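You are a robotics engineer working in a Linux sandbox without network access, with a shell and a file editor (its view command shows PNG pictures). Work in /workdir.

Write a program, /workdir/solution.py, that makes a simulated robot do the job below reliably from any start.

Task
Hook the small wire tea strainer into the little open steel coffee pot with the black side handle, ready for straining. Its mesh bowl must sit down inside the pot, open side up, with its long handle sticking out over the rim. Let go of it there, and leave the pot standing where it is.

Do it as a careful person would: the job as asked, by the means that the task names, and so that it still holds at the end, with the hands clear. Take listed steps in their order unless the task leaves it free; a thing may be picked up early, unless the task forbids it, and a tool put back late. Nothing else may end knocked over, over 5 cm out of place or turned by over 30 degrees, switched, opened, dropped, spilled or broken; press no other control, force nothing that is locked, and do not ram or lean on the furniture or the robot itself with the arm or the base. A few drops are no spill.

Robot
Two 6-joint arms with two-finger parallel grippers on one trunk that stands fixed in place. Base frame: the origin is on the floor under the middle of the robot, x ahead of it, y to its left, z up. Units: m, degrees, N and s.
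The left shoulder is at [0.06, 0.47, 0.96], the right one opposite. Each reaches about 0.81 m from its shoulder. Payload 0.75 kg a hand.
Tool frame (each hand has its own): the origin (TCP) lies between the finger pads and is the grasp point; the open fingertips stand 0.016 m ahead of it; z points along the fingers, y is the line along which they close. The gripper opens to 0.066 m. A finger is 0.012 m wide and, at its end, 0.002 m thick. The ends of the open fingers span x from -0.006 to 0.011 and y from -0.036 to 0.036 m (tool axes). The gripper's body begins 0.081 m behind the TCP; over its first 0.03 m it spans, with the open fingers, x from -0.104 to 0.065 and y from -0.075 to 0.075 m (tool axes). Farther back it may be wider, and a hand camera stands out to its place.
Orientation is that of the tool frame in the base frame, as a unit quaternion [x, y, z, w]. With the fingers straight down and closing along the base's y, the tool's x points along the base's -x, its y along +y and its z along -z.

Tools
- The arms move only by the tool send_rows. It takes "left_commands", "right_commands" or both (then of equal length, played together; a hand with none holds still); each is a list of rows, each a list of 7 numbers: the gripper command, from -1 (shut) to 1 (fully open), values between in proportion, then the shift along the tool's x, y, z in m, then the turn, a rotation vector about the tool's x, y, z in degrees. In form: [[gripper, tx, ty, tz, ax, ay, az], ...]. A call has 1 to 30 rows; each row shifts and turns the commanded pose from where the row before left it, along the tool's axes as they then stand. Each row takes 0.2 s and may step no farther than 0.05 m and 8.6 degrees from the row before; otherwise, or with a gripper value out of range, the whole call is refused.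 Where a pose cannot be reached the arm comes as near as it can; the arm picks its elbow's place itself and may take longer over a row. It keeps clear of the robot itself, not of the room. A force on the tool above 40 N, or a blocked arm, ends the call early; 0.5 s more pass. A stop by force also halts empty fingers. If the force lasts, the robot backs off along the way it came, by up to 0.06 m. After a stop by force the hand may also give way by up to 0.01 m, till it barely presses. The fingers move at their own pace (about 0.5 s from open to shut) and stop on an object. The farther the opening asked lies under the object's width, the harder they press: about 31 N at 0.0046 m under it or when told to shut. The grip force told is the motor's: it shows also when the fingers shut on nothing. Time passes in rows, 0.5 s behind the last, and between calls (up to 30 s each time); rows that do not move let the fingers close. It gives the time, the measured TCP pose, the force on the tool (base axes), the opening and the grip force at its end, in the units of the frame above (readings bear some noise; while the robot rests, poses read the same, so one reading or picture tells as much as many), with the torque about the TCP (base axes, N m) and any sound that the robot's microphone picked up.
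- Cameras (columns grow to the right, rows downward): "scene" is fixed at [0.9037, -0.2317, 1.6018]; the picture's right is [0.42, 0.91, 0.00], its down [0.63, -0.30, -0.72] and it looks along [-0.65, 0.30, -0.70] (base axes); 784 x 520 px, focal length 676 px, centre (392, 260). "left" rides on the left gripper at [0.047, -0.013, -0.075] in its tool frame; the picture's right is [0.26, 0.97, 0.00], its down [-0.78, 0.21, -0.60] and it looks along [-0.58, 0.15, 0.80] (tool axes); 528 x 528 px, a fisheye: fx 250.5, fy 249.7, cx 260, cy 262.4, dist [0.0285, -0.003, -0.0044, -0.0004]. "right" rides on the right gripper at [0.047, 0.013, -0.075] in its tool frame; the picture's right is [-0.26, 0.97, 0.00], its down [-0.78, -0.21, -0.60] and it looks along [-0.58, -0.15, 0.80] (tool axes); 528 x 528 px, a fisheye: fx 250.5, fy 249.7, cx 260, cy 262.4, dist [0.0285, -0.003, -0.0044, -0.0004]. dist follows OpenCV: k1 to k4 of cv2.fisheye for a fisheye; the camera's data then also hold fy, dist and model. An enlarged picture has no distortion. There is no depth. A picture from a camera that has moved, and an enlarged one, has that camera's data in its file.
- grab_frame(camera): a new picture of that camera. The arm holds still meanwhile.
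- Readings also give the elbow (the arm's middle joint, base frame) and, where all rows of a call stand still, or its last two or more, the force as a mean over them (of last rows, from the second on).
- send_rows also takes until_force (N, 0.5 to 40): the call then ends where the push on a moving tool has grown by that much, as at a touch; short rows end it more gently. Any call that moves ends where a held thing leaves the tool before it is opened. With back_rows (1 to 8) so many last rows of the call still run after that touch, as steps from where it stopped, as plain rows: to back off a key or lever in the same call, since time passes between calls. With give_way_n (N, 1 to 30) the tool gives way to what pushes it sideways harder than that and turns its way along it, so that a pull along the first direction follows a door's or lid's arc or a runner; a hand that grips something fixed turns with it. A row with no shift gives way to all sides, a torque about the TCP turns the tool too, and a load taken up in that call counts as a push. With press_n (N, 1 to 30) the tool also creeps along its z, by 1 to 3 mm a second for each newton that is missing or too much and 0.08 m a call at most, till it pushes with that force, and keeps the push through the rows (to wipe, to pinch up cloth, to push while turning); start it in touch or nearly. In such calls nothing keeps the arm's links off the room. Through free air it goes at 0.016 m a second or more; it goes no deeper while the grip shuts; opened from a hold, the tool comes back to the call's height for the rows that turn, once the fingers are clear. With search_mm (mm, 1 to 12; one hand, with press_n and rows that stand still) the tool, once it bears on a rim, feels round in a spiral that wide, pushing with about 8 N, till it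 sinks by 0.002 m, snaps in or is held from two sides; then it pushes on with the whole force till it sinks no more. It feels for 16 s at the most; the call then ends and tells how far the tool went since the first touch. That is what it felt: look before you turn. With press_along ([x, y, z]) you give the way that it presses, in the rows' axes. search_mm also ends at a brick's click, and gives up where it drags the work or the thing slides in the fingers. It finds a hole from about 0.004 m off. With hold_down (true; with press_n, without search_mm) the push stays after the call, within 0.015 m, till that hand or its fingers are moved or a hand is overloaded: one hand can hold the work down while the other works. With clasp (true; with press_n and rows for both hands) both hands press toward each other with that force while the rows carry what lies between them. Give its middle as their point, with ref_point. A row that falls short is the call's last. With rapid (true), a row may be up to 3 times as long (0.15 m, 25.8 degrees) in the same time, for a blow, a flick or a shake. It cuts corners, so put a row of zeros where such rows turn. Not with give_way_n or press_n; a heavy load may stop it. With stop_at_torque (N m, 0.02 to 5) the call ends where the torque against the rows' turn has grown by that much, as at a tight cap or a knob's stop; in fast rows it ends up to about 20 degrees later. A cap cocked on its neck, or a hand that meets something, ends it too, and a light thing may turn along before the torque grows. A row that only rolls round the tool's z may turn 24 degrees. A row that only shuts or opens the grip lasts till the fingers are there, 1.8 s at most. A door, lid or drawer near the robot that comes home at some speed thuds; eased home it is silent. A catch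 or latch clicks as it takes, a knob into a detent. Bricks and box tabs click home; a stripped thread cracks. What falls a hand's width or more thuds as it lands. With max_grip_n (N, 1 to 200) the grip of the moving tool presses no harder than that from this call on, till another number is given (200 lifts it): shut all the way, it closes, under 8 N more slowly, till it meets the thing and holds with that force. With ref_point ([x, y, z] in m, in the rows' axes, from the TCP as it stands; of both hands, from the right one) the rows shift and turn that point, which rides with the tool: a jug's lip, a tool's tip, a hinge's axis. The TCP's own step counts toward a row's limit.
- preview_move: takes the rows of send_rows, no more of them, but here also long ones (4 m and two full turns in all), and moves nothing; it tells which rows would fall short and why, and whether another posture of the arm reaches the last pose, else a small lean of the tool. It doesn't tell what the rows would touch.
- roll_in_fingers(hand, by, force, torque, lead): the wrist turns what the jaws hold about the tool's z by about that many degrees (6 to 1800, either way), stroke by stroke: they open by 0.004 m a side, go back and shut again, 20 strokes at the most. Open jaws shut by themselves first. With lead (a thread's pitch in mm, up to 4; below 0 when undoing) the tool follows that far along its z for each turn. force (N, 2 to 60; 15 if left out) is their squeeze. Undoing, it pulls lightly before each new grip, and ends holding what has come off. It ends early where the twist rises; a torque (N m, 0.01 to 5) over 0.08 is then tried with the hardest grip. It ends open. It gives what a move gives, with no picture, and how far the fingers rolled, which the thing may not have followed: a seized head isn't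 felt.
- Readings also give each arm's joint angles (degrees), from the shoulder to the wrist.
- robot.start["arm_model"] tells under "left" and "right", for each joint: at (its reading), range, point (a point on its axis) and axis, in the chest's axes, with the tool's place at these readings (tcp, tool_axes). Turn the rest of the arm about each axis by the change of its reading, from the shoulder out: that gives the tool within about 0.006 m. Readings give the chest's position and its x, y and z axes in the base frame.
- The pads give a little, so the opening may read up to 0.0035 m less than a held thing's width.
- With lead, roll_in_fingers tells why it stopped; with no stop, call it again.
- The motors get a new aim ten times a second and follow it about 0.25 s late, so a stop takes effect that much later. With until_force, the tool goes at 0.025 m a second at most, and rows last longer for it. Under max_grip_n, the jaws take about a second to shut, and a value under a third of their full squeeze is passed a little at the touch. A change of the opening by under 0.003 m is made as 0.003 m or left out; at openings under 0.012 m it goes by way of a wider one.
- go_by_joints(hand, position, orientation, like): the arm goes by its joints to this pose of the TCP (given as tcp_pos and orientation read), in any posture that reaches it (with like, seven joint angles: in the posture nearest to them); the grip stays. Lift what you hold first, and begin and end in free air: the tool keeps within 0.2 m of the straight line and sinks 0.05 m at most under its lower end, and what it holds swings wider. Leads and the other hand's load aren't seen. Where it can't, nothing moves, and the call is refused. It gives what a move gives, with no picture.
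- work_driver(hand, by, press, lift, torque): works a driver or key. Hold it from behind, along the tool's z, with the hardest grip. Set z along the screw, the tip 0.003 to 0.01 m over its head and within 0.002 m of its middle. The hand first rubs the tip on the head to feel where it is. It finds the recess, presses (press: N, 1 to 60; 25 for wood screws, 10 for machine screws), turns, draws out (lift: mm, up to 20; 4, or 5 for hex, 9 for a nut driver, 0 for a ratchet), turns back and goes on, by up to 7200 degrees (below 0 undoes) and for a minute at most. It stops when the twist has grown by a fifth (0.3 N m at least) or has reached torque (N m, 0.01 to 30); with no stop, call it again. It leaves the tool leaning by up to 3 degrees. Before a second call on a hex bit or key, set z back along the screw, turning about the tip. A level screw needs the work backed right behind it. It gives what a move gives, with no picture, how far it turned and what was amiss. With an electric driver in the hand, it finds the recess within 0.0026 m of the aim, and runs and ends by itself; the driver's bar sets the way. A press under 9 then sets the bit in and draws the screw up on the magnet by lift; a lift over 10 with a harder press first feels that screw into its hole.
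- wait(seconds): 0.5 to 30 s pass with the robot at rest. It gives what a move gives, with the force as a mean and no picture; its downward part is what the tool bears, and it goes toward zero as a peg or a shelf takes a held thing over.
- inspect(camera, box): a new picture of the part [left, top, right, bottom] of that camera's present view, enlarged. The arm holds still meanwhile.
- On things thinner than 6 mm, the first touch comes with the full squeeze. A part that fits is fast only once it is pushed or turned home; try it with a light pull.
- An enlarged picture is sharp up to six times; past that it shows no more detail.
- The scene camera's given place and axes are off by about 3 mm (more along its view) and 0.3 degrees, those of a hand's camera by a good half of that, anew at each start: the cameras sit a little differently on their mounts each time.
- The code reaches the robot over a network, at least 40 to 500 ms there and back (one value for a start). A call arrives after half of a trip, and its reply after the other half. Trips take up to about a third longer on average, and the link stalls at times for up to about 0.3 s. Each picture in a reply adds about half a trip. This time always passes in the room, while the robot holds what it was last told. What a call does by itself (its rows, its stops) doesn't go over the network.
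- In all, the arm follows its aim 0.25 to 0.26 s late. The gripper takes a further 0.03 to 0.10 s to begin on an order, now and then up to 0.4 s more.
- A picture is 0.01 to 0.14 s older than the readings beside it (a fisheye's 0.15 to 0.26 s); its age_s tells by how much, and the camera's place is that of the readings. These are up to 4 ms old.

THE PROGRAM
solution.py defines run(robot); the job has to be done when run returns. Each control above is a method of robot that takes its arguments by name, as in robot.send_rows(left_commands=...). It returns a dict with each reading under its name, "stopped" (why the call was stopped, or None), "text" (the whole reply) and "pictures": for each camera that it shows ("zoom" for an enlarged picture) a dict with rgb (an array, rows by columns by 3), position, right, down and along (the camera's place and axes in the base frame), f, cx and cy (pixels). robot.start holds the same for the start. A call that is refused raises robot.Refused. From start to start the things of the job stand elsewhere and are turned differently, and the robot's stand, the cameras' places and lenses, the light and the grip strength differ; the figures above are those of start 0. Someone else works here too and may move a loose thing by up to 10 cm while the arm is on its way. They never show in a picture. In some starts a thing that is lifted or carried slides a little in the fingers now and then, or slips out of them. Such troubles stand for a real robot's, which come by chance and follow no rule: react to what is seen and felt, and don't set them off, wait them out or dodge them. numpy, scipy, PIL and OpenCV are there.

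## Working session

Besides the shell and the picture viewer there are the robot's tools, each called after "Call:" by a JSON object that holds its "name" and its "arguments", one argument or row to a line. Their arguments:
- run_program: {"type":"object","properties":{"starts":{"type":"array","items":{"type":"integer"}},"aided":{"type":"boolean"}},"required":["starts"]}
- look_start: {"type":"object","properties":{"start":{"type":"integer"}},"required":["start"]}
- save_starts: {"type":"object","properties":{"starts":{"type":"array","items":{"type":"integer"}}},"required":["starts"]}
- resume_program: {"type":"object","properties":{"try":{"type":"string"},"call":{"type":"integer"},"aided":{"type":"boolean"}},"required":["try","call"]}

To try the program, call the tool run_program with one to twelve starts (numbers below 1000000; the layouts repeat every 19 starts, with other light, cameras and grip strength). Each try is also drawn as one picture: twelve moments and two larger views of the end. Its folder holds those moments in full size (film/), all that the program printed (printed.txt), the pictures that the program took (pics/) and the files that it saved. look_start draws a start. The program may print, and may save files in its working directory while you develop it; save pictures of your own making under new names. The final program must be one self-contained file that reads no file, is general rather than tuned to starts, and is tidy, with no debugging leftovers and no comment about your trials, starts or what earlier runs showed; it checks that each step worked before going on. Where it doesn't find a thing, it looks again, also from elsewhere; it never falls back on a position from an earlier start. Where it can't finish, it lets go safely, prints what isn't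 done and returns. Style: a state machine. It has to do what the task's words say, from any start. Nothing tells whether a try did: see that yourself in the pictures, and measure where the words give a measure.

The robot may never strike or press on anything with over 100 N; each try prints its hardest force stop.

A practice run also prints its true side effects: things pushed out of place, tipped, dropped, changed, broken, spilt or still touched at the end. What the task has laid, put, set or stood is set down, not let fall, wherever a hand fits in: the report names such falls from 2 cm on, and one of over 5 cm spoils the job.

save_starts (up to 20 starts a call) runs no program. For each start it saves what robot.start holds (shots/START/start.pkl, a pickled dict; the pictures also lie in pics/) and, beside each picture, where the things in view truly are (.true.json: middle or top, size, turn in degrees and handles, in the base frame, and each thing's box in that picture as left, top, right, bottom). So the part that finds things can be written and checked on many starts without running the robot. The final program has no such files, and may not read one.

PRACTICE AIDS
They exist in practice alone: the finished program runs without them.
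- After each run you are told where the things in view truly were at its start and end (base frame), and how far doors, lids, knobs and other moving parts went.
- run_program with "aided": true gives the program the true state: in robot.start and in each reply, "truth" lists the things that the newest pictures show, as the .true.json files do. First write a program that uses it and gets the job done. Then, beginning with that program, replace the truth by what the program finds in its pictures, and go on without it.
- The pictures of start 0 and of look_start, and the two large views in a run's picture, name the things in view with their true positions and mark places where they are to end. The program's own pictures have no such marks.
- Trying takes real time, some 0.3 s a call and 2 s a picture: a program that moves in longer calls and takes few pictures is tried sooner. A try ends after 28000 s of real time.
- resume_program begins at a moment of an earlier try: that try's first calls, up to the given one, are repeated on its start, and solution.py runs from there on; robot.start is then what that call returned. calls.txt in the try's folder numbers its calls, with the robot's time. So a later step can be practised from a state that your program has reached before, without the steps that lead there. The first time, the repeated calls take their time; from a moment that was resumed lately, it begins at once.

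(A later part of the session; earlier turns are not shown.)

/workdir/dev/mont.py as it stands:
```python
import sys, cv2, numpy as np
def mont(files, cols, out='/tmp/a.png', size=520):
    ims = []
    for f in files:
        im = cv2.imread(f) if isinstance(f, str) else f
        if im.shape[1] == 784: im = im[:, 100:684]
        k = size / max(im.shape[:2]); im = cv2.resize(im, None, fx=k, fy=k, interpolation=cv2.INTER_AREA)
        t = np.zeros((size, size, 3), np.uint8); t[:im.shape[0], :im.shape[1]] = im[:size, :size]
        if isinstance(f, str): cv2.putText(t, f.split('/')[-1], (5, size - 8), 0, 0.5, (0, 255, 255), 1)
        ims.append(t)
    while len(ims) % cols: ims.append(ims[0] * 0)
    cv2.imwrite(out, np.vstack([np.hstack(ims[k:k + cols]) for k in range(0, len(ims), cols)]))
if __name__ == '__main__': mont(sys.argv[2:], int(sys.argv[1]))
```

Call:
{"name": "run_program", "arguments": {
  "starts": [1,20,39,12,31,50,5,24,3,22],
  "aided": true
}}

```text
start 1: the program ran to its end; ended at 32 s after 30 calls; force stops 0; side effects: none; picture: runs/006_start1/film.png
truly, at the start (base frame, m): tea strainer middle [0.44, 0.303, 0.906], turned 95.0 degrees; coffee pot top [0.437, 0.039, 0.884], turned -2.0 degrees; little coffee pot middle [0.468, 0.038, 0.931], turned -2.0 degrees
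truly, at the end (base frame, m): tea strainer middle [0.395, 0.087, 0.923], turned 131.0 degrees; coffee pot top [0.437, 0.039, 0.884], turned -2.0 degrees; little coffee pot middle [0.468, 0.038, 0.931], turned -2.0 degrees; nutcracker lever middle [0.74, 0.234, 1.054], turned to -49.9 degrees (shut -50.0, open 18.0); lever nutcracker middle [0.74, 0.21, 0.916], turned -90.0 degrees; cutlery drawer middle [0.589, 0.348, 0.72], slid to 0.0 (shut 0.0, open 0.35)
truly, parts that move: nutcracker lever turns from -50 (shut) to 18 (open) degrees: -49.9 at the start, -49.9 to -49.9 on the way, -49.9 at the end; cutlery drawer slides from 0 (shut) to 350 (open) mm: 0 at the start, 0 to 0 on the way, 0 at the end; spoon drawer slides from 0 (shut) to 350 (open) mm: 0 at the start, 0 to 0 on the way, 0 at the end
11.7 err mm [ 1.  -0.8  5. ] deg [-0.5 -0.4 -0.1] p [0.4369 0.3495 0.936 ] F [1.4, 0.5, 5.7] open 0.0659 0.0 None q [  -0.5    9.5    0.   111.4   43.8   63.6 -107.7]
shut 13.7 err mm [ 0.9 -1.   3.5] deg [-0.6 -0.3  0.1] p [0.4368 0.3493 0.9345] F [-2.0, 1.3, 5.1] open 0.0216 33.0 None q [  -0.5    9.6    0.   111.6   44.1   63.3 -107.7]
up 16.7 err mm [  0.4  -0.7 -13.7] deg [-0.4  2.1  0.1] p [0.4363 0.3496 1.0273] F [0.4, -1.9, -9.0] open 0.0216 32.6 None q [ -0.5   3.9   0.   99.9  39.2  78.1 -93.8]

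   truth ([0.439, 0.304, 0.999], 95.0, 3, [0.971, 1.028]) [0.468, 0.038, 0.931]
over 20.0 err mm [-1.7  3.9 -1. ] deg [ 0.   0.3 -0.2] p [0.3624 0.1258 1.04  ] F [-7.6, 12.1, -3.8] open 0.0216 33.6 None q [ 48.5  -3.2   0.  105.7   0.6  39.7  -0.8]
hover 21.6 err mm [0.6 1.1 5.5] deg [-0.5 -0.4 -0.1] p [0.3647 0.123  1.0115] F [1.2, -1.7, 7.9] open 0.0216 33.5 None q [ 48.7  -1.4   0.  109.6   0.2  33.3  -0.5]
   truth ([0.394, 0.087, 0.984], 131.0, 1, [0.956, 1.013]) [0.468, 0.038, 0.931]
   off [-1.5  0.7]
down 23.7 err mm [ 1.2 -0.3  5.7] deg [-0.5 -0.4 -0.1] p [0.3653 0.1216 0.9917] F [1.8, -1.2, 7.6] open 0.0216 32.6 None q [ 4.870e+01  1.000e-01  0.000e+00  1.118e+02  2.000e-01  2.950e+01
 -5.000e-01]
   truth ([0.395, 0.086, 0.965], 131.0, 1, [0.937, 0.993]) [0.468, 0.038, 0.931]
down 25.7 err mm [0.9 0.1 5.5] deg [-0.5 -0.5 -0.1] p [0.365  0.122  0.9715] F [0.4, -3.0, 6.8] open 0.0216 33.3 None q [ 48.7   1.6   0.  114.2   0.2  25.6  -0.5]
   truth ([0.395, 0.086, 0.945], 131.0, 1, [0.917, 0.973]) [0.468, 0.038, 0.931]
down 27.7 err mm [ 1.  -0.2  6. ] deg [-0.5 -0.5 -0.1] p [0.3651 0.1217 0.952 ] F [2.0, -2.0, 7.5] open 0.0216 32.6 None q [ 48.7   3.4   0.  116.2   0.3  21.8  -0.6]
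   truth ([0.395, 0.086, 0.924], 131.0, 1, [0.897, 0.952]) [0.468, 0.038, 0.931]
open 29.7 err mm [ 0.3 -0.2  4.6] deg [-0.6 -0.3 -0. ] p [0.3644 0.1217 0.9506] F [-1.7, -0.6, 5.0] open 0.0428 0.1 None q [ 48.7   3.5   0.  116.3   0.8  21.6  -0.9]
elbow: [0.0179, -0.47, 1.263]
left joints allow a turn about the tool's z of: [170.0, -170.0]
chest position: [-0.0001, -0.0001, 0.9598]
chest axes: [[1.0, 0.0, 0.0], [0.0, 1.0, 0.0], [0.0, 0.0, 1.0]]
   truth ([0.395, 0.087, 0.923], 131.0, 6, [0.887, 0.959]) [0.468, 0.038, 0.931]
away 32.1 err mm [ 2.2 -1.9 -6.4] deg [ 0.4  0.3 -0. ] p [0.3339 0.1571 1.0026] F [11.0, -9.8, -0.6] open 0.0428 0.0 None q [ 48.8  -8.8   0.  119.2   0.2  32.2  -0.3]
   truth ([0.395, 0.087, 0.923], 131.0, 6, [0.887, 0.959]) [0.468, 0.038, 0.931]

start 20: the program ran to its end; ended at 37 s after 34 calls; force stops 0; side effects: none; picture: runs/006_start20/film.png
truly, at the start (base frame, m): tea strainer middle [0.44, 0.303, 0.906], turned 95.0 degrees; coffee pot top [0.437, 0.039, 0.884], turned -2.0 degrees; little coffee pot middle [0.468, 0.038, 0.931], turned -2.0 degrees
truly, at the end (base frame, m): tea strainer middle [0.397, 0.089, 0.923], turned 128.0 degrees; coffee pot top [0.437, 0.039, 0.884], turned -2.0 degrees; little coffee pot middle [0.468, 0.038, 0.931], turned -2.0 degrees; nutcracker lever middle [0.74, 0.234, 1.054], turned to -49.9 degrees (shut -50.0, open 18.0); lever nutcracker middle [0.74, 0.21, 0.916], turned -90.0 degrees; cutlery drawer middle [0.589, 0.348, 0.72], slid to 0.0 (shut 0.0, open 0.35)
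truly, parts that move: nutcracker lever turns from -50 (shut) to 18 (open) degrees: -49.9 at the start, -49.9 to -49.9 on the way, -49.9 at the end; cutlery drawer slides from 0 (shut) to 350 (open) mm: 0 at the start, 0 to 0 on the way, 0 at the end; spoon drawer slides from 0 (shut) to 350 (open) mm: 0 at the start, 0 to 0 on the way, 0 at the end
.3495 0.9353] F [-5.2, 0.5, 3.2] open 0.0218 32.9 None q [  -0.5    9.4    0.   111.6   43.9   63.2 -107.8]
up 17.1 err mm [  0.5  -0.1 -13.5] deg [-0.6  1.9  0. ] p [0.4364 0.3502 1.0275] F [-1.0, -1.4, -9.2] open 0.0218 33.0 None q [ -0.7   3.8   0.  100.   39.5  78.  -94.2]

   truth ([0.439, 0.304, 0.999], 95.0, 3, [0.97, 1.027]) [0.468, 0.038, 0.931]
over 20.2 err mm [-2.5  4.7 -1.6] deg [0.  0.5 0. ] p [0.3616 0.1266 1.0394] F [-9.8, 12.3, -4.8] open 0.0214 32.9 None q [ 48.5  -3.3   0.  105.9   0.7  39.7  -0.6]
hover 21.8 err mm [0.4 1.  6. ] deg [-0.5 -0.3 -0.1] p [0.3645 0.1229 1.012 ] F [1.9, -1.4, 6.6] open 0.0214 32.8 None q [ 48.7  -1.5   0.  109.6   0.4  33.3  -0.5]
   truth ([0.391, 0.085, 0.984], 129.0, 6, [0.955, 1.014]) [0.468, 0.038, 0.931]
   off [-6.2 -2.7]
hover 24.8 err mm [-0.9 -0.2  6.2] deg [-0.5 -0.3 -0.1] p [0.3694 0.1244 1.0122] F [0.6, -2.1, 6.7] open 0.0214 33.1 None q [ 47.8  -1.1   0.  109.1   1.6  33.4  -2.2]
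   truth ([0.396, 0.087, 0.985], 129.0, 6, [0.955, 1.014]) [0.468, 0.038, 0.931]
   off [-1.2 -0.7]
down 27.1 err mm [-0.8 -0.5  6. ] deg [-0.5 -0.3 -0.1] p [0.3695 0.1241 0.992 ] F [0.4, -2.3, 7.2] open 0.0214 33.2 None q [ 47.8   0.3   0.  111.5   1.8  29.6  -2.5]
   truth ([0.396, 0.086, 0.964], 129.0, 6, [0.934, 0.994]) [0.468, 0.038, 0.931]
down 29.3 err mm [-0.6 -0.3  6.1] deg [-0.7 -0.3 -0.2] p [0.3697 0.1243 0.9721] F [0.6, -2.9, 6.9] open 0.0214 33.2 None q [ 47.7   1.8   0.  113.8   2.1  25.8  -2.8]
   truth ([0.396, 0.086, 0.944], 128.0, 6, [0.915, 0.974]) [0.468, 0.038, 0.931]
down 31.4 err mm [ 0.2 -0.3  5.8] deg [-0.7 -0.3 -0.2] p [0.3705 0.1243 0.9518] F [1.4, -1.7, 7.6] open 0.0214 33.2 None q [ 47.7   3.7   0.  115.8   2.5  21.9  -3.3]
   truth ([0.397, 0.086, 0.924], 129.0, 6, [0.894, 0.954]) [0.468, 0.038, 0.931]
open 33.6 err mm [-0.3 -0.   5.1] deg [-0.6 -0.2 -0.2] p [0.37   0.1246 0.9511] F [-0.3, -0.4, 6.3] open 0.0424 0.0 None q [ 47.7   3.7   0.  115.9   2.5  21.8  -3.3]
lbow: [0.0179, -0.4698, 1.263]
left joints allow a turn about the tool's z of: [170.0, -180.0]
chest position: [-0.0002, 0.0001, 0.9601]
chest axes: [[1.0, 0.0, 0.0], [0.0, 1.0, 0.0], [0.0, 0.0, 1.0]]
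   truth ([0.397, 0.089, 0.923], 128.0, 6, [0.887, 0.959]) [0.468, 0.038, 0.931]
away 36.2 err mm [ 0.5 -1.9 -6.2] deg [ 0.1  0.5 -0.3] p [0.3384 0.1598 1.0028] F [10.5, -12.3, -0.5] open 0.0424 0.1 None q [ 47.5  -8.6   0.  119.    2.2  32.1  -2.9]
   truth ([0.397, 0.089, 0.923], 128.0, 6, [0.887, 0.959]) [0.468, 0.038, 0.931]

start 39: the program ran to its end; ended at 21 s after 12 calls; force stops 0; side effects: tea strainer is still touched; picture: runs/006_start39/film.png
truly, at the start (base frame, m): tea strainer middle [0.44, 0.303, 0.906], turned 95.0 degrees; coffee pot top [0.437, 0.039, 0.884], turned -2.0 degrees; little coffee pot middle [0.468, 0.038, 0.931], turned -2.0 degrees
truly, at the end (base frame, m): tea strainer middle [0.371, 0.074, 1.016], turned 127.0 degrees; coffee pot top [0.437, 0.039, 0.884], turned -2.0 degrees; little coffee pot middle [0.468, 0.038, 0.931], turned -2.0 degrees; nutcracker lever middle [0.74, 0.234, 1.054], turned to -49.9 degrees (shut -50.0, open 18.0); lever nutcracker middle [0.74, 0.21, 0.916], turned -90.0 degrees
truly, parts that move: nutcracker lever turns from -50 (shut) to 18 (open) degrees: -49.9 at the start, -49.9 to -49.9 on the way, -49.9 at the end; cutlery drawer slides from 0 (shut) to 350 (open) mm: 0 at the start, 0 to 0 on the way, 0 at the end; spoon drawer slides from 0 (shut) to 350 (open) mm: 0 at the start, 0 to 0 on the way, 0 at the end
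pre 8.9 err mm [-1.1 -0.1  4.9] deg [-0.3 -0.3 -0.4] p [0.4348 0.3502 1.0059] F [2.7, 0.4, 6.3] open 0.0659 0.1 None q [ -0.5   3.7   0.  104.4  40.2  73.1 -98.6]
   truth ([0.44, 0.303, 0.906], 95.0, 0, [0.88, 0.933]) [0.468, 0.038, 0.931]
at 12.2 err mm [ 0.5 -0.4  5.1] deg [-0.5 -0.4 -0.1] p [0.4364 0.3499 0.9361] F [1.7, 0.9, 6.6] open 0.0659 0.0 None q [  -0.6    9.3    0.   111.5   43.8   63.5 -107.7]
shut 14.5 err mm [ 0.8 -0.2  4.3] deg [-0.4 -0.7 -0.1] p [0.4367 0.3501 0.9353] F [2.7, 1.1, 5.8] open 0.0218 26.0 None q [  -0.6    9.4    0.   111.6   43.9   63.3 -108.1]
up 17.6 err mm [ -0.2  -0.4 -14.6] deg [-0.5  1.7 -0.1] p [0.4357 0.3499 1.0264] F [0.1, -1.3, -9.9] open 0.0218 25.7 None q [ -0.6   3.7   0.  100.2  39.4  77.8 -94.4]

   truth ([0.436, 0.304, 0.997], 93.0, 5, [0.965, 1.029]) [0.468, 0.038, 0.931]
over 20.9 err mm [-2.5  4.4 -1.8] deg [0.3 0.5 0.1] p [0.3616 0.1263 1.0392] F [-9.0, 10.9, -4.0] open 0.0026 25.9 None q [ 48.6  -3.2   0.  105.7   0.4  40.   -0.3]
clock: 20.9
left_tcp_pos: [0.3616, 0.1263, 1.0392]
left_orientation: [0.39, 0.863, -0.134, 0.292]
left_contact_force: [-9.0, 10.9, -4.0]
left_torque: [0.33, 0.36, 0.0]
left_opening: 0.0026
left_finger_force: 25.9
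left_joint angles: [48.6, -3.2, 0.0, 105.7, 0.4, 40.0, -0.3]
left_elbow: [0.088, 0.4381, 1.263]
right_tcp_pos: [0.3002, -0.4694, 1.158]
right_orientation: [0.0, 1.0, 0.003, -0.004]
right_contact_force: [0.9, 0.7, -0.2]
right_torque: [-0.07, -0.04, -0.07]
right_opening: 0.0659
right_finger_force: 0.1
right_joint angles: [-0.1, -19.2, 0.0, 90.8, 0.3, 108.9, -0.1]
right_elbow: [0.017, -0.4701, 1.263]
left joints allow a turn about the tool's z of: [170.0, -170.0]
chest position: [0.0002, -0.0, 0.9601]
chest axes: [[1.0, 0.0, 0.0], [0.0, 1.0, 0.0], [0.0, 0.0, 1.0]]
   truth ([0.371, 0.074, 1.016], 127.0, 85, [0.947, 1.084]) [0.468, 0.038, 0.931]

start 12: the program ran to its end; ended at 34 s after 29 calls; force stops 0; side effects: none; picture: runs/006_start12/film.png
truly, at the start (base frame, m): tea strainer middle [0.52, 0.314, 0.906], turned 136.0 degrees; coffee pot top [0.457, 0.039, 0.884], turned -134.0 degrees; little coffee pot middle [0.435, 0.016, 0.931], turned -134.0 degrees
truly, at the end (base frame, m): tea strainer middle [0.416, 0.087, 0.923], turned 131.0 degrees; coffee pot top [0.457, 0.039, 0.884], turned -134.0 degrees; little coffee pot middle [0.436, 0.017, 0.931], turned -134.0 degrees; nutcracker lever middle [0.74, 0.184, 1.054], turned to -49.9 degrees (shut -50.0, open 18.0); cutlery drawer middle [0.589, 0.298, 0.72], slid to 0.0 (shut 0.0, open 0.35); lever nutcracker middle [0.74, 0.16, 0.916], turned -90.0 degrees
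truly, parts that move: cutlery drawer slides from 0 (shut) to 350 (open) mm: 0 at the start, 0 to 0 on the way, 0 at the end; nutcracker lever turns from -50 (shut) to 18 (open) degrees: -49.9 at the start, -49.9 to -49.9 on the way, -49.9 at the end; spoon drawer slides from 0 (shut) to 350 (open) mm: 0 at the start, 0 to 0 on the way, 0 at the end
en 0.066 0.1 None q [  6.3   5.1   0.  117.4  44.4  33.6 -70.5]
shut 12.1 err mm [-0.4 -0.9  3. ] deg [-0.4 -0.1 -0.1] p [0.4854 0.3461 0.934 ] F [-6.1, 0.0, 1.8] open 0.0218 20.7 None q [  6.3   5.2   0.  117.6  44.2  33.3 -70.5]
up 15.2 err mm [ -1.5  -0.6 -15.7] deg [-0.3  2.  -0.1] p [0.4843 0.3464 1.0253] F [0.9, -1.2, -9.0] open 0.0218 21.3 None q [  6.2  -1.1   0.  105.7  30.3  49.9 -52. ]

   truth ([0.52, 0.315, 0.998], 136.0, 2, [0.969, 1.027]) [0.435, 0.016, 0.931]
over 18.8 err mm [-0.6  3.  -0.5] deg [-0.   0.2  0.2] p [0.3818 0.1226 1.0405] F [-8.5, 9.8, -5.7] open 0.0218 21.0 None q [ 47.1  -0.4   0.  102.4   0.3  40.2  -0.3]
hover 20.5 err mm [0.2 0.6 5.1] deg [-0.3 -0.1  0.2] p [0.3826 0.1202 1.0111] F [0.9, 0.0, 7.3] open 0.0218 21.0 None q [4.730e+01 1.200e+00 0.000e+00 1.064e+02 1.000e-01 3.410e+01 0.000e+00]
   truth ([0.415, 0.086, 0.98], 133.0, 1, [0.952, 1.009]) [0.435, 0.016, 0.931]
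   off [0.7 1.6]
down 23.0 err mm [ 0.6 -0.2  5.6] deg [-0.3 -0.1  0.2] p [0.383  0.1194 0.9929] F [3.0, -0.3, 7.2] open 0.0218 20.4 None q [4.730e+01 2.500e+00 0.000e+00 1.084e+02 1.000e-01 3.070e+01 0.000e+00]
   truth ([0.417, 0.086, 0.963], 133.0, 1, [0.934, 0.991]) [0.435, 0.016, 0.931]
down 25.3 err mm [-0.3  0.6  3.8] deg [-0.3 -0.1  0.2] p [0.3821 0.1202 0.9725] F [1.4, -1.0, 7.0] open 0.0218 20.7 None q [ 4.73e+01  3.80e+00  0.00e+00  1.11e+02  1.00e-01  2.69e+01 -1.00e-01]
   truth ([0.416, 0.087, 0.942], 133.0, 1, [0.914, 0.97]) [0.435, 0.016, 0.931]
down 27.5 err mm [-0.6 -0.   5.4] deg [-0.4 -0.2  0. ] p [0.3818 0.1196 0.9554] F [1.3, -0.9, 7.4] open 0.0218 21.6 None q [ 4.740e+01  5.200e+00  0.000e+00  1.129e+02  1.000e-01  2.350e+01
 -1.000e-01]
   truth ([0.416, 0.087, 0.925], 133.0, 1, [0.897, 0.953]) [0.436, 0.017, 0.931]
open 30.1 err mm [-0.6  0.7  3.8] deg [-0.3 -0.2  0.1] p [0.3818 0.1203 0.9538] F [-1.6, 1.5, 4.4] open 0.0429 0.1 None q [ 47.4   5.3   0.  113.1  -0.3  23.2   0.3]
ght_elbow: [0.017, -0.47, 1.2629]
left joints allow a turn about the tool's z of: [170.0, -170.0]
chest position: [0.0, -0.0001, 0.9601]
chest axes: [[1.0, 0.0, 0.0], [0.0, 1.0, 0.0], [0.0, 0.0, 1.0]]
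   truth ([0.416, 0.087, 0.923], 131.0, 6, [0.887, 0.96]) [0.436, 0.017, 0.931]
away 32.9 err mm [ 0.5 -0.9 -6.3] deg [0.4 0.5 0.1] p [0.3496 0.155  1.0067] F [9.9, -8.0, -1.2] open 0.0429 0.1 None q [ 4.740e+01 -6.800e+00  0.000e+00  1.161e+02  0.000e+00  3.340e+01
  1.000e-01]
   truth ([0.416, 0.087, 0.923], 131.0, 6, [0.887, 0.96]) [0.436, 0.017, 0.931]

start 31: the program ran to its end; ended at 40 s after 33 calls; force stops 0; side effects: none; picture: runs/006_start31/film.png
truly, at the start (base frame, m): tea strainer middle [0.52, 0.314, 0.906], turned 136.0 degrees; coffee pot top [0.457, 0.039, 0.884], turned -134.0 degrees; little coffee pot middle [0.435, 0.016, 0.931], turned -134.0 degrees
truly, at the end (base frame, m): tea strainer middle [0.413, 0.085, 0.923], turned 135.0 degrees; coffee pot top [0.457, 0.039, 0.884], turned -134.0 degrees; little coffee pot middle [0.435, 0.016, 0.931], turned -134.0 degrees; nutcracker lever middle [0.74, 0.184, 1.054], turned to -49.9 degrees (shut -50.0, open 18.0); cutlery drawer middle [0.589, 0.298, 0.72], slid to 0.0 (shut 0.0, open 0.35); lever nutcracker middle [0.74, 0.16, 0.916], turned -90.0 degrees
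truly, parts that move: nutcracker lever turns from -50 (shut) to 18 (open) degrees: -49.9 at the start, -49.9 to -49.9 on the way, -49.9 at the end; cutlery drawer slides from 0 (shut) to 350 (open) mm: 0 at the start, 0 to 0 on the way, 0 at the end; spoon drawer slides from 0 (shut) to 350 (open) mm: 0 at the start, 0 to 0 on the way, 0 at the end
0. ] p [0.4874 0.345  0.935 ] F [-0.3, -0.2, 4.7] open 0.0217 21.3 None q [  6.4   5.5   0.  117.1  44.2  33.3 -70.2]
up 15.6 err mm [ -0.5  -1.3 -15.2] deg [-0.3  1.9 -0.1] p [0.4853 0.3457 1.0258] F [0.6, -1.0, -9.1] open 0.0217 21.4 None q [  6.3  -1.    0.  105.6  30.2  49.7 -51.8]

   truth ([0.523, 0.316, 0.998], 137.0, 4, [0.965, 1.031]) [0.435, 0.016, 0.931]
over 19.4 err mm [-1.3  2.8 -0.7] deg [0.1 0.3 0.1] p [0.3811 0.1224 1.0403] F [-8.6, 10.9, -6.2] open 0.0217 21.2 None q [ 47.2  -0.4   0.  102.4   0.3  40.3  -0.2]
hover 21.2 err mm [ 0.5 -0.5  4.7] deg [-0.1 -0.4  0.1] p [0.3829 0.1191 1.0107] F [2.6, -1.0, 7.3] open 0.0217 21.2 None q [ 47.5   1.4   0.  106.2  -0.5  34.    0.4]
   truth ([0.417, 0.087, 0.98], 134.0, 4, [0.946, 1.013]) [0.435, 0.016, 0.931]
   off [3.5 3.4]
hover 25.0 err mm [1.  0.1 3.9] deg [-0.2 -0.4  0. ] p [0.3799 0.1163 1.0099] F [3.2, 0.1, 7.4] open 0.0217 20.4 None q [ 48.1   1.5   0.  106.3  -1.2  33.9   1.5]
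   truth ([0.414, 0.084, 0.979], 133.0, 4, [0.945, 1.012]) [0.435, 0.016, 0.931]
   off [-0.3 -0.4]
down 28.1 err mm [ 0.7 -0.3  4.6] deg [-0.1 -0.3  0.1] p [0.3796 0.1159 0.9926] F [2.7, -1.5, 6.1] open 0.0217 20.9 None q [ 48.2   2.6   0.  108.4  -1.5  30.7   1.9]
   truth ([0.414, 0.084, 0.961], 134.0, 4, [0.928, 0.994]) [0.435, 0.016, 0.931]
down 30.7 err mm [ 0.5 -0.7  5. ] deg [-0.2 -0.4  0. ] p [0.3794 0.1155 0.975 ] F [1.7, -2.4, 6.5] open 0.0217 20.6 None q [ 48.3   3.9   0.  110.4  -1.5  27.4   1.9]
   truth ([0.415, 0.084, 0.944], 134.0, 4, [0.91, 0.977]) [0.435, 0.016, 0.931]
down 33.3 err mm [ 0.6 -0.5  4.4] deg [-0.2 -0.4  0. ] p [0.3795 0.1157 0.9564] F [2.3, -1.2, 6.5] open 0.0217 20.8 None q [ 48.3   5.5   0.  112.3  -1.6  23.9   2.1]
   truth ([0.415, 0.085, 0.925], 134.0, 4, [0.892, 0.958]) [0.435, 0.016, 0.931]
open 36.1 err mm [ 0.4 -0.1  3.5] deg [-0.  -0.4 -0.1] p [0.3793 0.1161 0.9555] F [-0.3, 1.1, 4.5] open 0.0428 0.0 None q [ 48.3   5.5   0.  112.4  -1.9  23.8   2.1]
_elbow: [0.017, -0.4699, 1.263]
left joints allow a turn about the tool's z of: [170.0, -170.0]
chest position: [-0.0002, -0.0001, 0.96]
chest axes: [[1.0, 0.0, 0.0], [0.0, 1.0, 0.0], [0.0, 0.0, 1.0]]
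   truth ([0.413, 0.085, 0.923], 135.0, 6, [0.887, 0.959]) [0.435, 0.016, 0.931]
away 39.4 err mm [ 4.  -2.7 -6.2] deg [0.6 0.3 0.2] p [0.3495 0.1498 1.0088] F [9.0, -9.7, -0.7] open 0.0428 0.1 None q [ 48.2  -6.2   0.  115.1  -1.4  33.9   1.9]
   truth ([0.413, 0.085, 0.923], 135.0, 6, [0.887, 0.959]) [0.435, 0.016, 0.931]

start 50: the program ran to its end; ended at 37 s after 29 calls; force stops 0; side effects: none; picture: runs/006_start50/film.png
truly, at the start (base frame, m): tea strainer middle [0.52, 0.314, 0.906], turned 136.0 degrees; coffee pot top [0.457, 0.039, 0.884], turned -134.0 degrees; little coffee pot middle [0.435, 0.016, 0.931], turned -134.0 degrees
truly, at the end (base frame, m): tea strainer middle [0.418, 0.088, 0.923], turned 129.0 degrees; coffee pot top [0.458, 0.039, 0.884], turned -135.0 degrees; little coffee pot middle [0.436, 0.017, 0.931], turned -135.0 degrees; nutcracker lever middle [0.74, 0.184, 1.054], turned to -49.9 degrees (shut -50.0, open 18.0); cutlery drawer middle [0.589, 0.298, 0.72], slid to 0.0 (shut 0.0, open 0.35); lever nutcracker middle [0.74, 0.16, 0.916], turned -90.0 degrees
truly, parts that move: cutlery drawer slides from 0 (shut) to 350 (open) mm: 0 at the start, 0 to 0 on the way, 0 at the end; nutcracker lever turns from -50 (shut) to 18 (open) degrees: -49.9 at the start, -49.9 to -49.9 on the way, -49.9 at the end; spoon drawer slides from 0 (shut) to 350 (open) mm: 0 at the start, 0 to 0 on the way, 0 at the end
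0.7 -1.6  5.2] deg [-0.7 -0.2 -0.4] p [0.4865 0.3454 0.9362] F [2.2, -0.4, 6.3] open 0.066 0.1 None q [  6.2   5.2   0.  117.2  44.3  33.8 -70.3]
shut 12.9 err mm [ 0.3 -1.3  3.5] deg [-0.8 -0.4 -0.2] p [0.4861 0.3457 0.9345] F [-3.8, -0.8, 3.0] open 0.0218 19.9 None q [  6.2   5.3   0.  117.6  45.1  33.2 -71.2]
up 16.1 err mm [ -0.7  -0.8 -16.6] deg [-0.6  2.  -0.4] p [0.4851 0.3462 1.0244] F [-0.4, -1.8, -10.3] open 0.0218 20.0 None q [  6.   -1.    0.  105.8  30.9  49.7 -52.6]

   truth ([0.522, 0.315, 0.998], 136.0, 3, [0.969, 1.027]) [0.435, 0.016, 0.931]
over 20.0 err mm [-1.7  3.3 -0.8] deg [0.  0.2 0.1] p [0.3807 0.1229 1.0402] F [-8.7, 10.2, -5.4] open 0.0218 20.2 None q [ 47.2  -0.6   0.  102.7   0.3  40.   -0.4]
hover 21.8 err mm [-0.2  0.7  4.8] deg [-0.4 -0.4 -0.1] p [0.3822 0.1203 1.0108] F [0.9, -0.1, 5.9] open 0.0218 20.5 None q [ 47.3   1.1   0.  106.6   0.2  33.7  -0.3]
   truth ([0.415, 0.086, 0.981], 133.0, 2, [0.952, 1.009]) [0.435, 0.016, 0.931]
   off [0.7 1.6]
down 24.8 err mm [-0.3  0.6  4. ] deg [-0.4 -0.4 -0.1] p [0.3821 0.1202 0.9913] F [1.2, -1.9, 6.7] open 0.0218 19.9 None q [ 47.3   2.4   0.  109.    0.2  30.1  -0.3]
   truth ([0.416, 0.086, 0.961], 133.0, 2, [0.933, 0.989]) [0.435, 0.016, 0.931]
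down 27.5 err mm [ 0.3 -0.   5.1] deg [-0.5 -0.3 -0.1] p [0.3827 0.1196 0.9738] F [2.2, -2.1, 6.3] open 0.0218 20.1 None q [ 47.3   3.8   0.  110.9   0.2  26.8  -0.3]
   truth ([0.417, 0.086, 0.943], 133.0, 2, [0.915, 0.971]) [0.435, 0.016, 0.931]
down 30.1 err mm [-0.3 -0.1  5. ] deg [-0.5 -0.5 -0.1] p [0.3821 0.1195 0.955 ] F [1.5, -0.3, 6.1] open 0.0218 19.8 None q [ 47.4   5.4   0.  112.9   0.2  23.2  -0.3]
   truth ([0.417, 0.086, 0.924], 133.0, 1, [0.896, 0.952]) [0.436, 0.017, 0.931]
open 32.9 err mm [-0.7 -0.1  3.9] deg [-0.4 -0.4 -0.1] p [0.3817 0.1195 0.9539] F [0.4, 0.9, 3.1] open 0.0428 0.1 None q [ 4.74e+01  5.40e+00  0.00e+00  1.13e+02  1.00e-01  2.32e+01 -1.00e-01]
_elbow: [0.017, -0.4701, 1.263]
left joints allow a turn about the tool's z of: [170.0, -170.0]
chest position: [0.0002, 0.0001, 0.9599]
chest axes: [[1.0, 0.0, 0.0], [0.0, 1.0, 0.0], [0.0, 0.0, 1.0]]
   truth ([0.418, 0.088, 0.923], 129.0, 6, [0.886, 0.96]) [0.436, 0.017, 0.931]
away 36.2 err mm [ 1.  -1.9 -5. ] deg [ 0.3  0.4 -0.1] p [0.3501 0.154  1.008 ] F [8.8, -10.6, 0.1] open 0.0428 0.1 None q [ 4.740e+01 -6.700e+00  0.000e+00  1.158e+02  1.000e-01  3.340e+01
 -2.000e-01]
   truth ([0.418, 0.088, 0.923], 129.0, 6, [0.886, 0.96]) [0.436, 0.017, 0.931]

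start 5: the program ran to its end; ended at 44 s after 34 calls; force stops 0; side effects: none; picture: runs/006_start5/film.png
truly, at the start (base frame, m): tea strainer middle [0.532, 0.156, 0.906], turned 88.0 degrees; coffee pot top [0.448, -0.029, 0.884], turned -46.0 degrees; little coffee pot middle [0.47, -0.052, 0.931], turned -46.0 degrees
truly, at the end (base frame, m): tea strainer middle [0.412, 0.023, 0.923], turned 127.0 degrees; coffee pot top [0.45, -0.028, 0.884], turned -49.0 degrees; little coffee pot middle [0.471, -0.051, 0.931], turned -49.0 degrees; nutcracker lever middle [0.74, 0.184, 1.054], turned to -49.9 degrees (shut -50.0, open 18.0); lever nutcracker middle [0.74, 0.16, 0.916], turned -90.0 degrees; cutlery drawer middle [0.589, 0.298, 0.72], slid to 0.0 (shut 0.0, open 0.35)
truly, parts that move: nutcracker lever turns from -50 (shut) to 18 (open) degrees: -49.9 at the start, -49.9 to -49.9 on the way, -49.9 at the end; cutlery drawer slides from 0 (shut) to 350 (open) mm: 0 at the start, 0 to 0 on the way, 0 at the end; spoon drawer slides from 0 (shut) to 350 (open) mm: 0 at the start, 0 to 0 on the way, 0 at the end
0.3  4.4] deg [-0.6 -0.1 -0.2] p [0.5341 0.2032 0.9354] F [-5.6, 1.6, 2.6] open 0.0214 28.0 None q [ 16.6  32.8   0.   74.4  40.8  67.6 -90. ]
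up 19.0 err mm [  0.8  -1.  -23. ] deg [ 0.   2.6 -0.3] p [0.5345 0.2025 1.018 ] F [1.2, -1.5, -8.2] open 0.0214 28.0 None q [ 16.6  31.7   0.   60.   37.7  82.  -78.1]

   truth ([0.533, 0.156, 0.988], 87.0, 2, [0.961, 1.016]) [0.47, -0.052, 0.931]
over 22.5 err mm [  1.8  -0.3 -14.6] deg [0.9 1.4 0.1] p [0.3824 0.0572 1.0264] F [11.9, -14.4, 1.1] open 0.0214 28.3 None q [51.8 10.   0.  91.   0.9 42.6 -0.6]
hover 24.3 err mm [ 0.8 -0.1  1.4] deg [-0.2  0.2  0.1] p [0.3814 0.0574 1.0074] F [4.7, -7.2, 5.1] open 0.0214 28.0 None q [52.  10.   0.  95.5  0.4 36.5 -0.3]
   truth ([0.416, 0.026, 0.968], 129.0, 1, [0.94, 0.996]) [0.471, -0.052, 0.931]
   off [5.  5.7]
hover 28.4 err mm [0.5 1.6 1.7] deg [-0.2  0.3  0.1] p [0.3761 0.0535 1.0077] F [3.6, -4.1, 4.1] open 0.0214 28.3 None q [52.9 10.   0.  95.5 -0.4 36.6  1.2]
   truth ([0.411, 0.022, 0.968], 129.0, 2, [0.94, 0.997]) [0.471, -0.052, 0.931]
   off [-0.   1.7]
down 31.4 err mm [-0.2  1.8  7. ] deg [-0.6 -0.1  0.2] p [0.3754 0.0537 0.9983] F [1.1, -0.2, 6.2] open 0.0214 28.5 None q [53.  10.2  0.  97.3 -0.6 33.9  1.3]
   truth ([0.411, 0.022, 0.958], 130.0, 2, [0.928, 0.987]) [0.471, -0.052, 0.931]
down 33.9 err mm [-0.   0.9  6. ] deg [-0.6 -0.1  0.2] p [0.3756 0.0528 0.9827] F [1.9, -0.1, 6.1] open 0.0214 28.4 None q [53.  11.3  0.  98.9 -0.7 31.3  1.5]
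   truth ([0.412, 0.022, 0.944], 130.0, 2, [0.914, 0.974]) [0.471, -0.052, 0.931]
down 36.5 err mm [-0.2  0.4  5.6] deg [-0.6 -0.1  0.2] p [0.3754 0.0523 0.9676] F [1.9, -0.5, 6.3] open 0.0214 27.7 None q [ 53.1  12.3   0.  100.5  -0.8  28.6   1.6]
   truth ([0.412, 0.022, 0.929], 130.0, 2, [0.899, 0.958]) [0.471, -0.052, 0.931]
open 39.5 err mm [-0.4  0.6  4.6] deg [-0.6 -0.   0. ] p [0.3752 0.0525 0.9666] F [-0.9, 0.5, 2.6] open 0.0434 0.0 None q [ 53.1  12.4   0.  100.6  -0.8  28.6   1.6]
ght_elbow: [0.139, -0.333, 1.2221]
left joints allow a turn about the tool's z of: [170.0, -170.0]
chest position: [-0.0, -0.0001, 0.96]
chest axes: [[1.0, 0.0, 0.0], [0.0, 1.0, 0.0], [0.0, 0.0, 1.0]]
   truth ([0.412, 0.023, 0.923], 127.0, 6, [0.887, 0.96]) [0.471, -0.051, 0.931]
away 43.0 err mm [ 1.2 -1.5 -9.5] deg [0.5 0.9 0.1] p [0.3466 0.0892 1.0155] F [10.4, -13.4, -0.4] open 0.0434 0.1 None q [ 53.2   1.7   0.  104.4  -0.7  37.    1.6]
   truth ([0.412, 0.023, 0.923], 127.0, 6, [0.887, 0.96]) [0.471, -0.051, 0.931]

start 24: the program ran to its end; ended at 35 s after 34 calls; force stops 0; side effects: none; picture: runs/006_start24/film.png
truly, at the start (base frame, m): tea strainer middle [0.532, 0.157, 0.906], turned 88.0 degrees; coffee pot top [0.448, -0.029, 0.884], turned -46.0 degrees; little coffee pot middle [0.47, -0.051, 0.931], turned -46.0 degrees
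truly, at the end (base frame, m): tea strainer middle [0.409, 0.021, 0.923], turned 127.0 degrees; coffee pot top [0.448, -0.029, 0.884], turned -46.0 degrees; little coffee pot middle [0.47, -0.051, 0.931], turned -46.0 degrees; nutcracker lever middle [0.74, 0.184, 1.054], turned to -49.9 degrees (shut -50.0, open 18.0); lever nutcracker middle [0.74, 0.16, 0.916], turned -90.0 degrees; cutlery drawer middle [0.589, 0.298, 0.72], slid to 0.0 (shut 0.0, open 0.35)
truly, parts that move: nutcracker lever turns from -50 (shut) to 18 (open) degrees: -49.9 at the start, -49.9 to -49.9 on the way, -49.9 at the end; cutlery drawer slides from 0 (shut) to 350 (open) mm: 0 at the start, 0 to 0 on the way, 0 at the end; spoon drawer slides from 0 (shut) to 350 (open) mm: 0 at the start, 0 to 0 on the way, 0 at the end
err mm [-0.2  0.3  4.4] deg [-0.4 -0.2  0.3] p [0.5335 0.2048 0.9354] F [-3.5, 2.1, 2.9] open 0.021 32.9 None q [ 16.5  32.3   0.   75.   40.5  67.2 -89.8]
up 17.0 err mm [  1.7   0.1 -22.1] deg [-0.1  2.4  0.1] p [0.5354 0.2046 1.0189] F [-1.1, -1.0, -7.7] open 0.021 33.4 None q [ 16.3  31.3   0.   60.5  37.8  81.6 -78.3]

   truth ([0.535, 0.156, 0.989], 88.0, 1, [0.961, 1.018]) [0.47, -0.051, 0.931]
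over 20.1 err mm [  1.5   1.6 -14.6] deg [ 0.9  1.4 -0. ] p [0.382  0.06   1.0264] F [9.9, -12.1, -0.4] open 0.021 32.9 None q [51.6  9.6  0.  91.7  1.  42.3 -0.9]
hover 21.7 err mm [0.7 0.8 2.4] deg [-0.4 -0.   0.1] p [0.3812 0.0592 1.0084] F [4.6, -5.0, 6.3] open 0.021 32.4 None q [51.9  9.6  0.  96.   0.4 36.2 -0.3]
   truth ([0.418, 0.027, 0.968], 129.0, 3, [0.94, 0.996]) [0.47, -0.051, 0.931]
   off [9.2 6.8]
hover 24.7 err mm [-0.   1.2  0.7] deg [-0.2  0.2  0.1] p [0.3713 0.0529 1.0067] F [3.4, -3.9, 5.5] open 0.021 33.3 None q [53.6  9.6  0.  96.2 -1.4 36.1  2.4]
   truth ([0.408, 0.021, 0.966], 129.0, 3, [0.937, 0.995]) [0.47, -0.051, 0.931]
   off [-0.8  0.8]
down 26.7 err mm [-0.5  1.4  5.3] deg [-0.7 -0.3  0.1] p [0.3708 0.0531 0.9973] F [0.7, -0.9, 6.6] open 0.021 33.1 None q [53.6  9.8  0.  98.1 -1.4 33.5  2.5]
   truth ([0.408, 0.021, 0.957], 129.0, 3, [0.927, 0.987]) [0.47, -0.051, 0.931]
down 28.4 err mm [-0.   1.   6.1] deg [-0.7 -0.3  0.1] p [0.3713 0.0527 0.9841] F [2.0, -0.1, 6.3] open 0.021 32.8 None q [53.6 10.7  0.  99.5 -1.6 31.2  2.7]
   truth ([0.409, 0.022, 0.944], 130.0, 3, [0.914, 0.974]) [0.47, -0.051, 0.931]
down 30.2 err mm [-0.   0.7  6.2] deg [-0.8 -0.4  0.1] p [0.3713 0.0524 0.9702] F [0.6, -1.0, 5.5] open 0.021 33.0 None q [ 53.6  11.7   0.  101.   -1.7  28.6   2.8]
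   truth ([0.41, 0.021, 0.93], 130.0, 4, [0.9, 0.96]) [0.47, -0.051, 0.931]
open 32.4 err mm [-0.2  0.7  5.3] deg [-0.7 -0.3 -0. ] p [0.3711 0.0524 0.9693] F [-1.2, 0.5, 5.3] open 0.043 0.0 None q [ 53.6  11.8   0.  101.1  -1.7  28.5   2.8]
right_elbow: [0.018, -0.47, 1.2631]
left joints allow a turn about the tool's z of: [180.0, -170.0]
chest position: [0.0001, -0.0, 0.96]
chest axes: [[1.0, 0.0, 0.0], [0.0, 1.0, 0.0], [0.0, 0.0, 1.0]]
   truth ([0.409, 0.021, 0.923], 127.0, 6, [0.886, 0.961]) [0.47, -0.051, 0.931]
away 35.0 err mm [  2.6  -1.2 -10.5] deg [0.5 0.5 0.2] p [0.3437 0.0893 1.0165] F [9.9, -12.1, 0.4] open 0.043 0.1 None q [ 53.7   1.2   0.  104.9  -1.5  36.7   2.7]
   truth ([0.409, 0.021, 0.923], 127.0, 6, [0.886, 0.961]) [0.47, -0.051, 0.931]

start 3: the program ran to its end; ended at 35 s after 33 calls; force stops 0; side effects: none; picture: runs/006_start3/film.png
truly, at the start (base frame, m): tea strainer middle [0.575, 0.14, 0.906], turned 141.0 degrees; coffee pot top [0.438, -0.034, 0.884], turned -95.0 degrees; little coffee pot middle [0.435, -0.065, 0.931], turned -95.0 degrees
truly, at the end (base frame, m): tea strainer middle [0.399, 0.017, 0.923], turned 127.0 degrees; coffee pot top [0.438, -0.034, 0.884], turned -95.0 degrees; little coffee pot middle [0.435, -0.065, 0.931], turned -95.0 degrees; nutcracker lever middle [0.74, 0.184, 1.054], turned to -49.9 degrees (shut -50.0, open 18.0); lever nutcracker middle [0.74, 0.16, 0.916], turned -90.0 degrees; cutlery drawer middle [0.589, 0.298, 0.72], slid to 0.0 (shut 0.0, open 0.35)
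truly, parts that move: nutcracker lever turns from -50 (shut) to 18 (open) degrees: -49.9 at the start, -49.9 to -49.9 on the way, -49.9 at the end; cutlery drawer slides from 0 (shut) to 350 (open) mm: 0 at the start, 0 to 0 on the way, 0 at the end; spoon drawer slides from 0 (shut) to 350 (open) mm: 0 at the start, 0 to 0 on the way, 0 at the end; scale needle turns from 0 (shut) to 360 (open) degrees: -0 at the start, -0 to -0 on the way, -0 at the end
-0.4 -1.6  4.4] deg [-0.6  0.  -0.4] p [0.5377 0.1683 0.9354] F [2.3, -1.9, 5.8] open 0.0216 23.4 None q [ 30.2  22.3   0.   91.8  12.7  28.6 -18.2]
up 13.4 err mm [ -0.6  -0.8 -22.4] deg [ 0.9  2.2 -0.1] p [0.5375 0.1691 1.0186] F [-2.2, 0.4, -10.3] open 0.0216 23.4 None q [ 30.2  18.7   0.   79.8   7.9  46.5 -12.3]

   truth ([0.579, 0.144, 0.989], 142.0, 0, [0.963, 1.016]) [0.435, -0.065, 0.931]
over 16.6 err mm [  1.8   0.8 -13.5] deg [1.4 1.1 0.2] p [0.3735 0.0552 1.0275] F [12.1, -15.0, 2.8] open 0.0216 23.1 None q [52.9  9.4  0.  91.7  0.  42.7  0.1]
hover 18.3 err mm [0.6 1.  1.8] deg [-0.   0.2  0.2] p [0.3723 0.0554 1.0078] F [5.6, -5.1, 7.6] open 0.0216 23.0 None q [53.   9.3  0.  96.3  0.2 36.4 -0.1]
   truth ([0.408, 0.023, 0.979], 129.0, 2, [0.95, 1.008]) [0.435, -0.065, 0.931]
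   off [9.6 8. ]
hover 21.7 err mm [0.5 0.8 3.4] deg [-0.2  0.   0.2] p [0.3627 0.0471 1.0094] F [4.4, -3.5, 7.0] open 0.0216 22.8 None q [54.8  9.4  0.  96.1 -1.6 36.5  2.7]
   truth ([0.398, 0.015, 0.98], 129.0, 2, [0.951, 1.01]) [0.435, -0.065, 0.931]
   off [-0.4  0. ]
down 24.3 err mm [0.6 0.4 6.1] deg [-0.4 -0.2  0. ] p [0.3628 0.0467 0.9934] F [1.8, -3.2, 6.8] open 0.0216 22.7 None q [54.8 10.2  0.  98.2 -1.7 33.3  2.8]
   truth ([0.399, 0.015, 0.965], 129.0, 2, [0.935, 0.994]) [0.435, -0.065, 0.931]
down 26.5 err mm [0.3 0.8 5.7] deg [-0.4 -0.   0.1] p [0.3625 0.0471 0.9744] F [2.2, -2.9, 7.0] open 0.0216 22.2 None q [ 54.8  11.4   0.  100.3  -1.9  30.    3. ]
   truth ([0.399, 0.016, 0.946], 129.0, 2, [0.916, 0.975]) [0.435, -0.065, 0.931]
down 28.7 err mm [0.1 1.  6.3] deg [-0.4 -0.1 -0. ] p [0.3623 0.0473 0.9563] F [3.1, -3.2, 6.6] open 0.0216 23.6 None q [ 54.8  12.6   0.  102.3  -2.   26.8   3.2]
   truth ([0.399, 0.016, 0.928], 130.0, 2, [0.898, 0.957]) [0.435, -0.065, 0.931]
open 31.1 err mm [0.1 0.9 5.6] deg [-0.4 -0.1 -0. ] p [0.3623 0.0472 0.9556] F [0.9, -0.6, 5.7] open 0.0426 0.0 None q [ 54.8  12.7   0.  102.4  -2.1  26.7   3.2]
ht_elbow: [0.14, -0.3311, 1.2199]
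left joints allow a turn about the tool's z of: [180.0, -170.0]
chest position: [-0.0, 0.0002, 0.9599]
chest axes: [[1.0, 0.0, 0.0], [0.0, 1.0, 0.0], [0.0, 0.0, 1.0]]
   truth ([0.399, 0.017, 0.923], 127.0, 5, [0.887, 0.958]) [0.435, -0.065, 0.931]
away 34.0 err mm [ 2.8 -1.8 -7.6] deg [0.5 0.5 0.1] p [0.3354 0.0839 1.0054] F [9.6, -13.1, 0.2] open 0.0426 0.1 None q [ 55.    1.7   0.  106.5  -2.   34.5   3.2]
   truth ([0.399, 0.017, 0.923], 127.0, 5, [0.887, 0.958]) [0.435, -0.065, 0.931]

start 22: the program ran to its end; ended at 32 s after 33 calls; force stops 0; side effects: none; picture: runs/006_start22/film.png
truly, at the start (base frame, m): tea strainer middle [0.575, 0.14, 0.906], turned 141.0 degrees; coffee pot top [0.438, -0.034, 0.884], turned -95.0 degrees; little coffee pot middle [0.435, -0.065, 0.931], turned -95.0 degrees
truly, at the end (base frame, m): tea strainer middle [0.397, 0.013, 0.923], turned 132.0 degrees; coffee pot top [0.439, -0.034, 0.884], turned -97.0 degrees; little coffee pot middle [0.436, -0.065, 0.931], turned -97.0 degrees; nutcracker lever middle [0.74, 0.184, 1.054], turned to -49.9 degrees (shut -50.0, open 18.0); lever nutcracker middle [0.74, 0.16, 0.916], turned -90.0 degrees; cutlery drawer middle [0.589, 0.298, 0.72], slid to 0.0 (shut 0.0, open 0.35)
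truly, parts that move: nutcracker lever turns from -50 (shut) to 18 (open) degrees: -49.9 at the start, -49.9 to -49.9 on the way, -49.9 at the end; cutlery drawer slides from 0 (shut) to 350 (open) mm: 0 at the start, 0 to 0 on the way, 0 at the end; spoon drawer slides from 0 (shut) to 350 (open) mm: 0 at the start, 0 to 0 on the way, 0 at the end; scale needle turns from 0 (shut) to 360 (open) degrees: -0 at the start, -0 to -0 on the way, -0 at the end
rr mm [ 0.2 -1.1  5.8] deg [-0.5 -0.4 -0.2] p [0.5383 0.1688 0.9368] F [3.5, -2.4, 5.4] open 0.0214 26.0 None q [ 30.1  22.1   0.   92.   12.2  28.2 -17.9]
up 13.1 err mm [ -0.2  -1.2 -21.8] deg [ 0.7  2.  -0.2] p [0.5379 0.1687 1.0192] F [-1.9, 1.0, -10.2] open 0.0214 26.1 None q [ 30.2  18.6   0.   79.9   7.9  46.2 -12.4]

   truth ([0.58, 0.145, 0.989], 144.0, 1, [0.961, 1.017]) [0.435, -0.065, 0.931]
over 16.0 err mm [  1.9  -1.  -10.9] deg [1.1 0.8 0.1] p [0.3736 0.0534 1.0301] F [10.3, -11.2, -0.2] open 0.0213 25.7 None q [53.   9.4  0.  91.3  0.1 42.7 -0.1]
hover 17.6 err mm [0.5 0.9 1.6] deg [0.1 0.1 0.1] p [0.3722 0.0553 1.0076] F [4.8, -6.9, 5.4] open 0.0213 26.5 None q [53.   9.4  0.  96.2 -0.1 36.6  0.1]
   truth ([0.409, 0.025, 0.977], 131.0, 3, [0.947, 1.008]) [0.435, -0.065, 0.931]
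   off [12.3 11.5]
hover 20.6 err mm [0.9 0.5 7.2] deg [-0.3 -0.2  0. ] p [0.3604 0.0434 1.0132] F [1.8, -2.5, 7.0] open 0.0213 26.1 None q [55.4  9.4  0.  95.3 -2.5 37.   3.7]
   truth ([0.398, 0.013, 0.983], 131.0, 4, [0.952, 1.015]) [0.435, -0.065, 0.931]
   off [ 1.3 -0.5]
down 22.8 err mm [0.8 0.6 7.3] deg [-0.3 -0.2  0. ] p [0.3603 0.0435 0.9936] F [2.8, -3.4, 6.5] open 0.0213 26.3 None q [55.4 10.4  0.  97.9 -2.6 33.4  4. ]
   truth ([0.398, 0.014, 0.964], 132.0, 4, [0.933, 0.995]) [0.435, -0.065, 0.931]
down 24.7 err mm [1.2 0.1 6.7] deg [-0.3 -0.3 -0.1] p [0.3607 0.043  0.9734] F [2.7, -3.4, 6.2] open 0.0213 25.8 None q [55.4 11.8  0.  99.9 -2.8 29.9  4.2]
   truth ([0.399, 0.013, 0.943], 132.0, 4, [0.912, 0.975]) [0.435, -0.065, 0.931]
down 26.6 err mm [ 1.3 -0.5  8. ] deg [-0.2 -0.3 -0. ] p [0.3608 0.0424 0.955 ] F [3.3, -2.8, 6.9] open 0.0213 26.2 None q [ 55.4  13.3   0.  101.6  -3.2  26.8   4.6]
   truth ([0.4, 0.014, 0.925], 132.0, 4, [0.894, 0.956]) [0.436, -0.065, 0.931]
open 28.7 err mm [1.3 0.3 5.1] deg [-0.4 -0.4  0.2] p [0.3608 0.0432 0.9521] F [1.7, 0.0, 3.3] open 0.0434 0.1 None q [ 55.5  13.3   0.  102.3  -3.8  25.9   5.3]
lbow: [0.0179, -0.4699, 1.2628]
left joints allow a turn about the tool's z of: [180.0, -170.0]
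chest position: [-0.0001, -0.0001, 0.96]
chest axes: [[1.0, 0.0, 0.0], [0.0, 1.0, 0.0], [0.0, 0.0, 1.0]]
   truth ([0.397, 0.013, 0.923], 132.0, 6, [0.886, 0.96]) [0.436, -0.065, 0.931]
away 31.2 err mm [ 2.7 -2.6 -6.4] deg [0.3 0.  0.2] p [0.3326 0.0797 1.0036] F [9.8, -11.8, 0.7] open 0.0434 0.0 None q [ 55.9   2.    0.  106.7  -3.5  33.7   5.2]
   truth ([0.397, 0.013, 0.923], 132.0, 6, [0.886, 0.96]) [0.436, -0.065, 0.931]
```

```bash
cd /workdir/runs; ls 006_start39/pics/*.png 006_start20/pics/*.png | tr '\n' ' '; python3 /workdir/dev/mont.py 3 $(ls 006_start39/pics/*zoom.png | sed -n 2p) 006_start39/film/09*.png  006_start39/film/11*.png $(ls 006_start20/pics/*zoom.png | sed -n '2p;3p;4p') $(ls 006_start31/pics/*zoom.png | sed -n '2p;3p;4p')
```

```text
006_start20/pics/000_left.png 006_start20/pics/000_right.png 006_start20/pics/000_scene.png 006_start20/pics/004_zoom.png 006_start20/pics/005_scene.png 006_start20/pics/008_zoom.png 006_start20/pics/012_scene.png 006_start20/pics/015_zoom.png 006_start20/pics/016_zoom.png 006_start20/pics/020_zoom.png 006_start20/pics/021_zoom.png 006_start20/pics/022_scene.png 006_start20/pics/024_zoom.png 006_start20/pics/025_zoom.png 006_start20/pics/027_zoom.png 006_start20/pics/028_zoom.png 006_start20/pics/031_zoom.png 006_start20/pics/032_zoom.png 006_start20/pics/034_zoom.png 006_start20/pics/035_zoom.png 006_start20/pics/037_zoom.png 006_start20/pics/038_zoom.png 006_start39/pics/000_left.png 006_start39/pics/000_right.png 006_start39/pics/000_scene.png 006_start39/pics/004_zoom.png 006_start39/pics/005_scene.png 006_start39/pics/008_zoom.png 006_start39/pics/012_scene.png 006_start39/pics/014_scene.png 
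```

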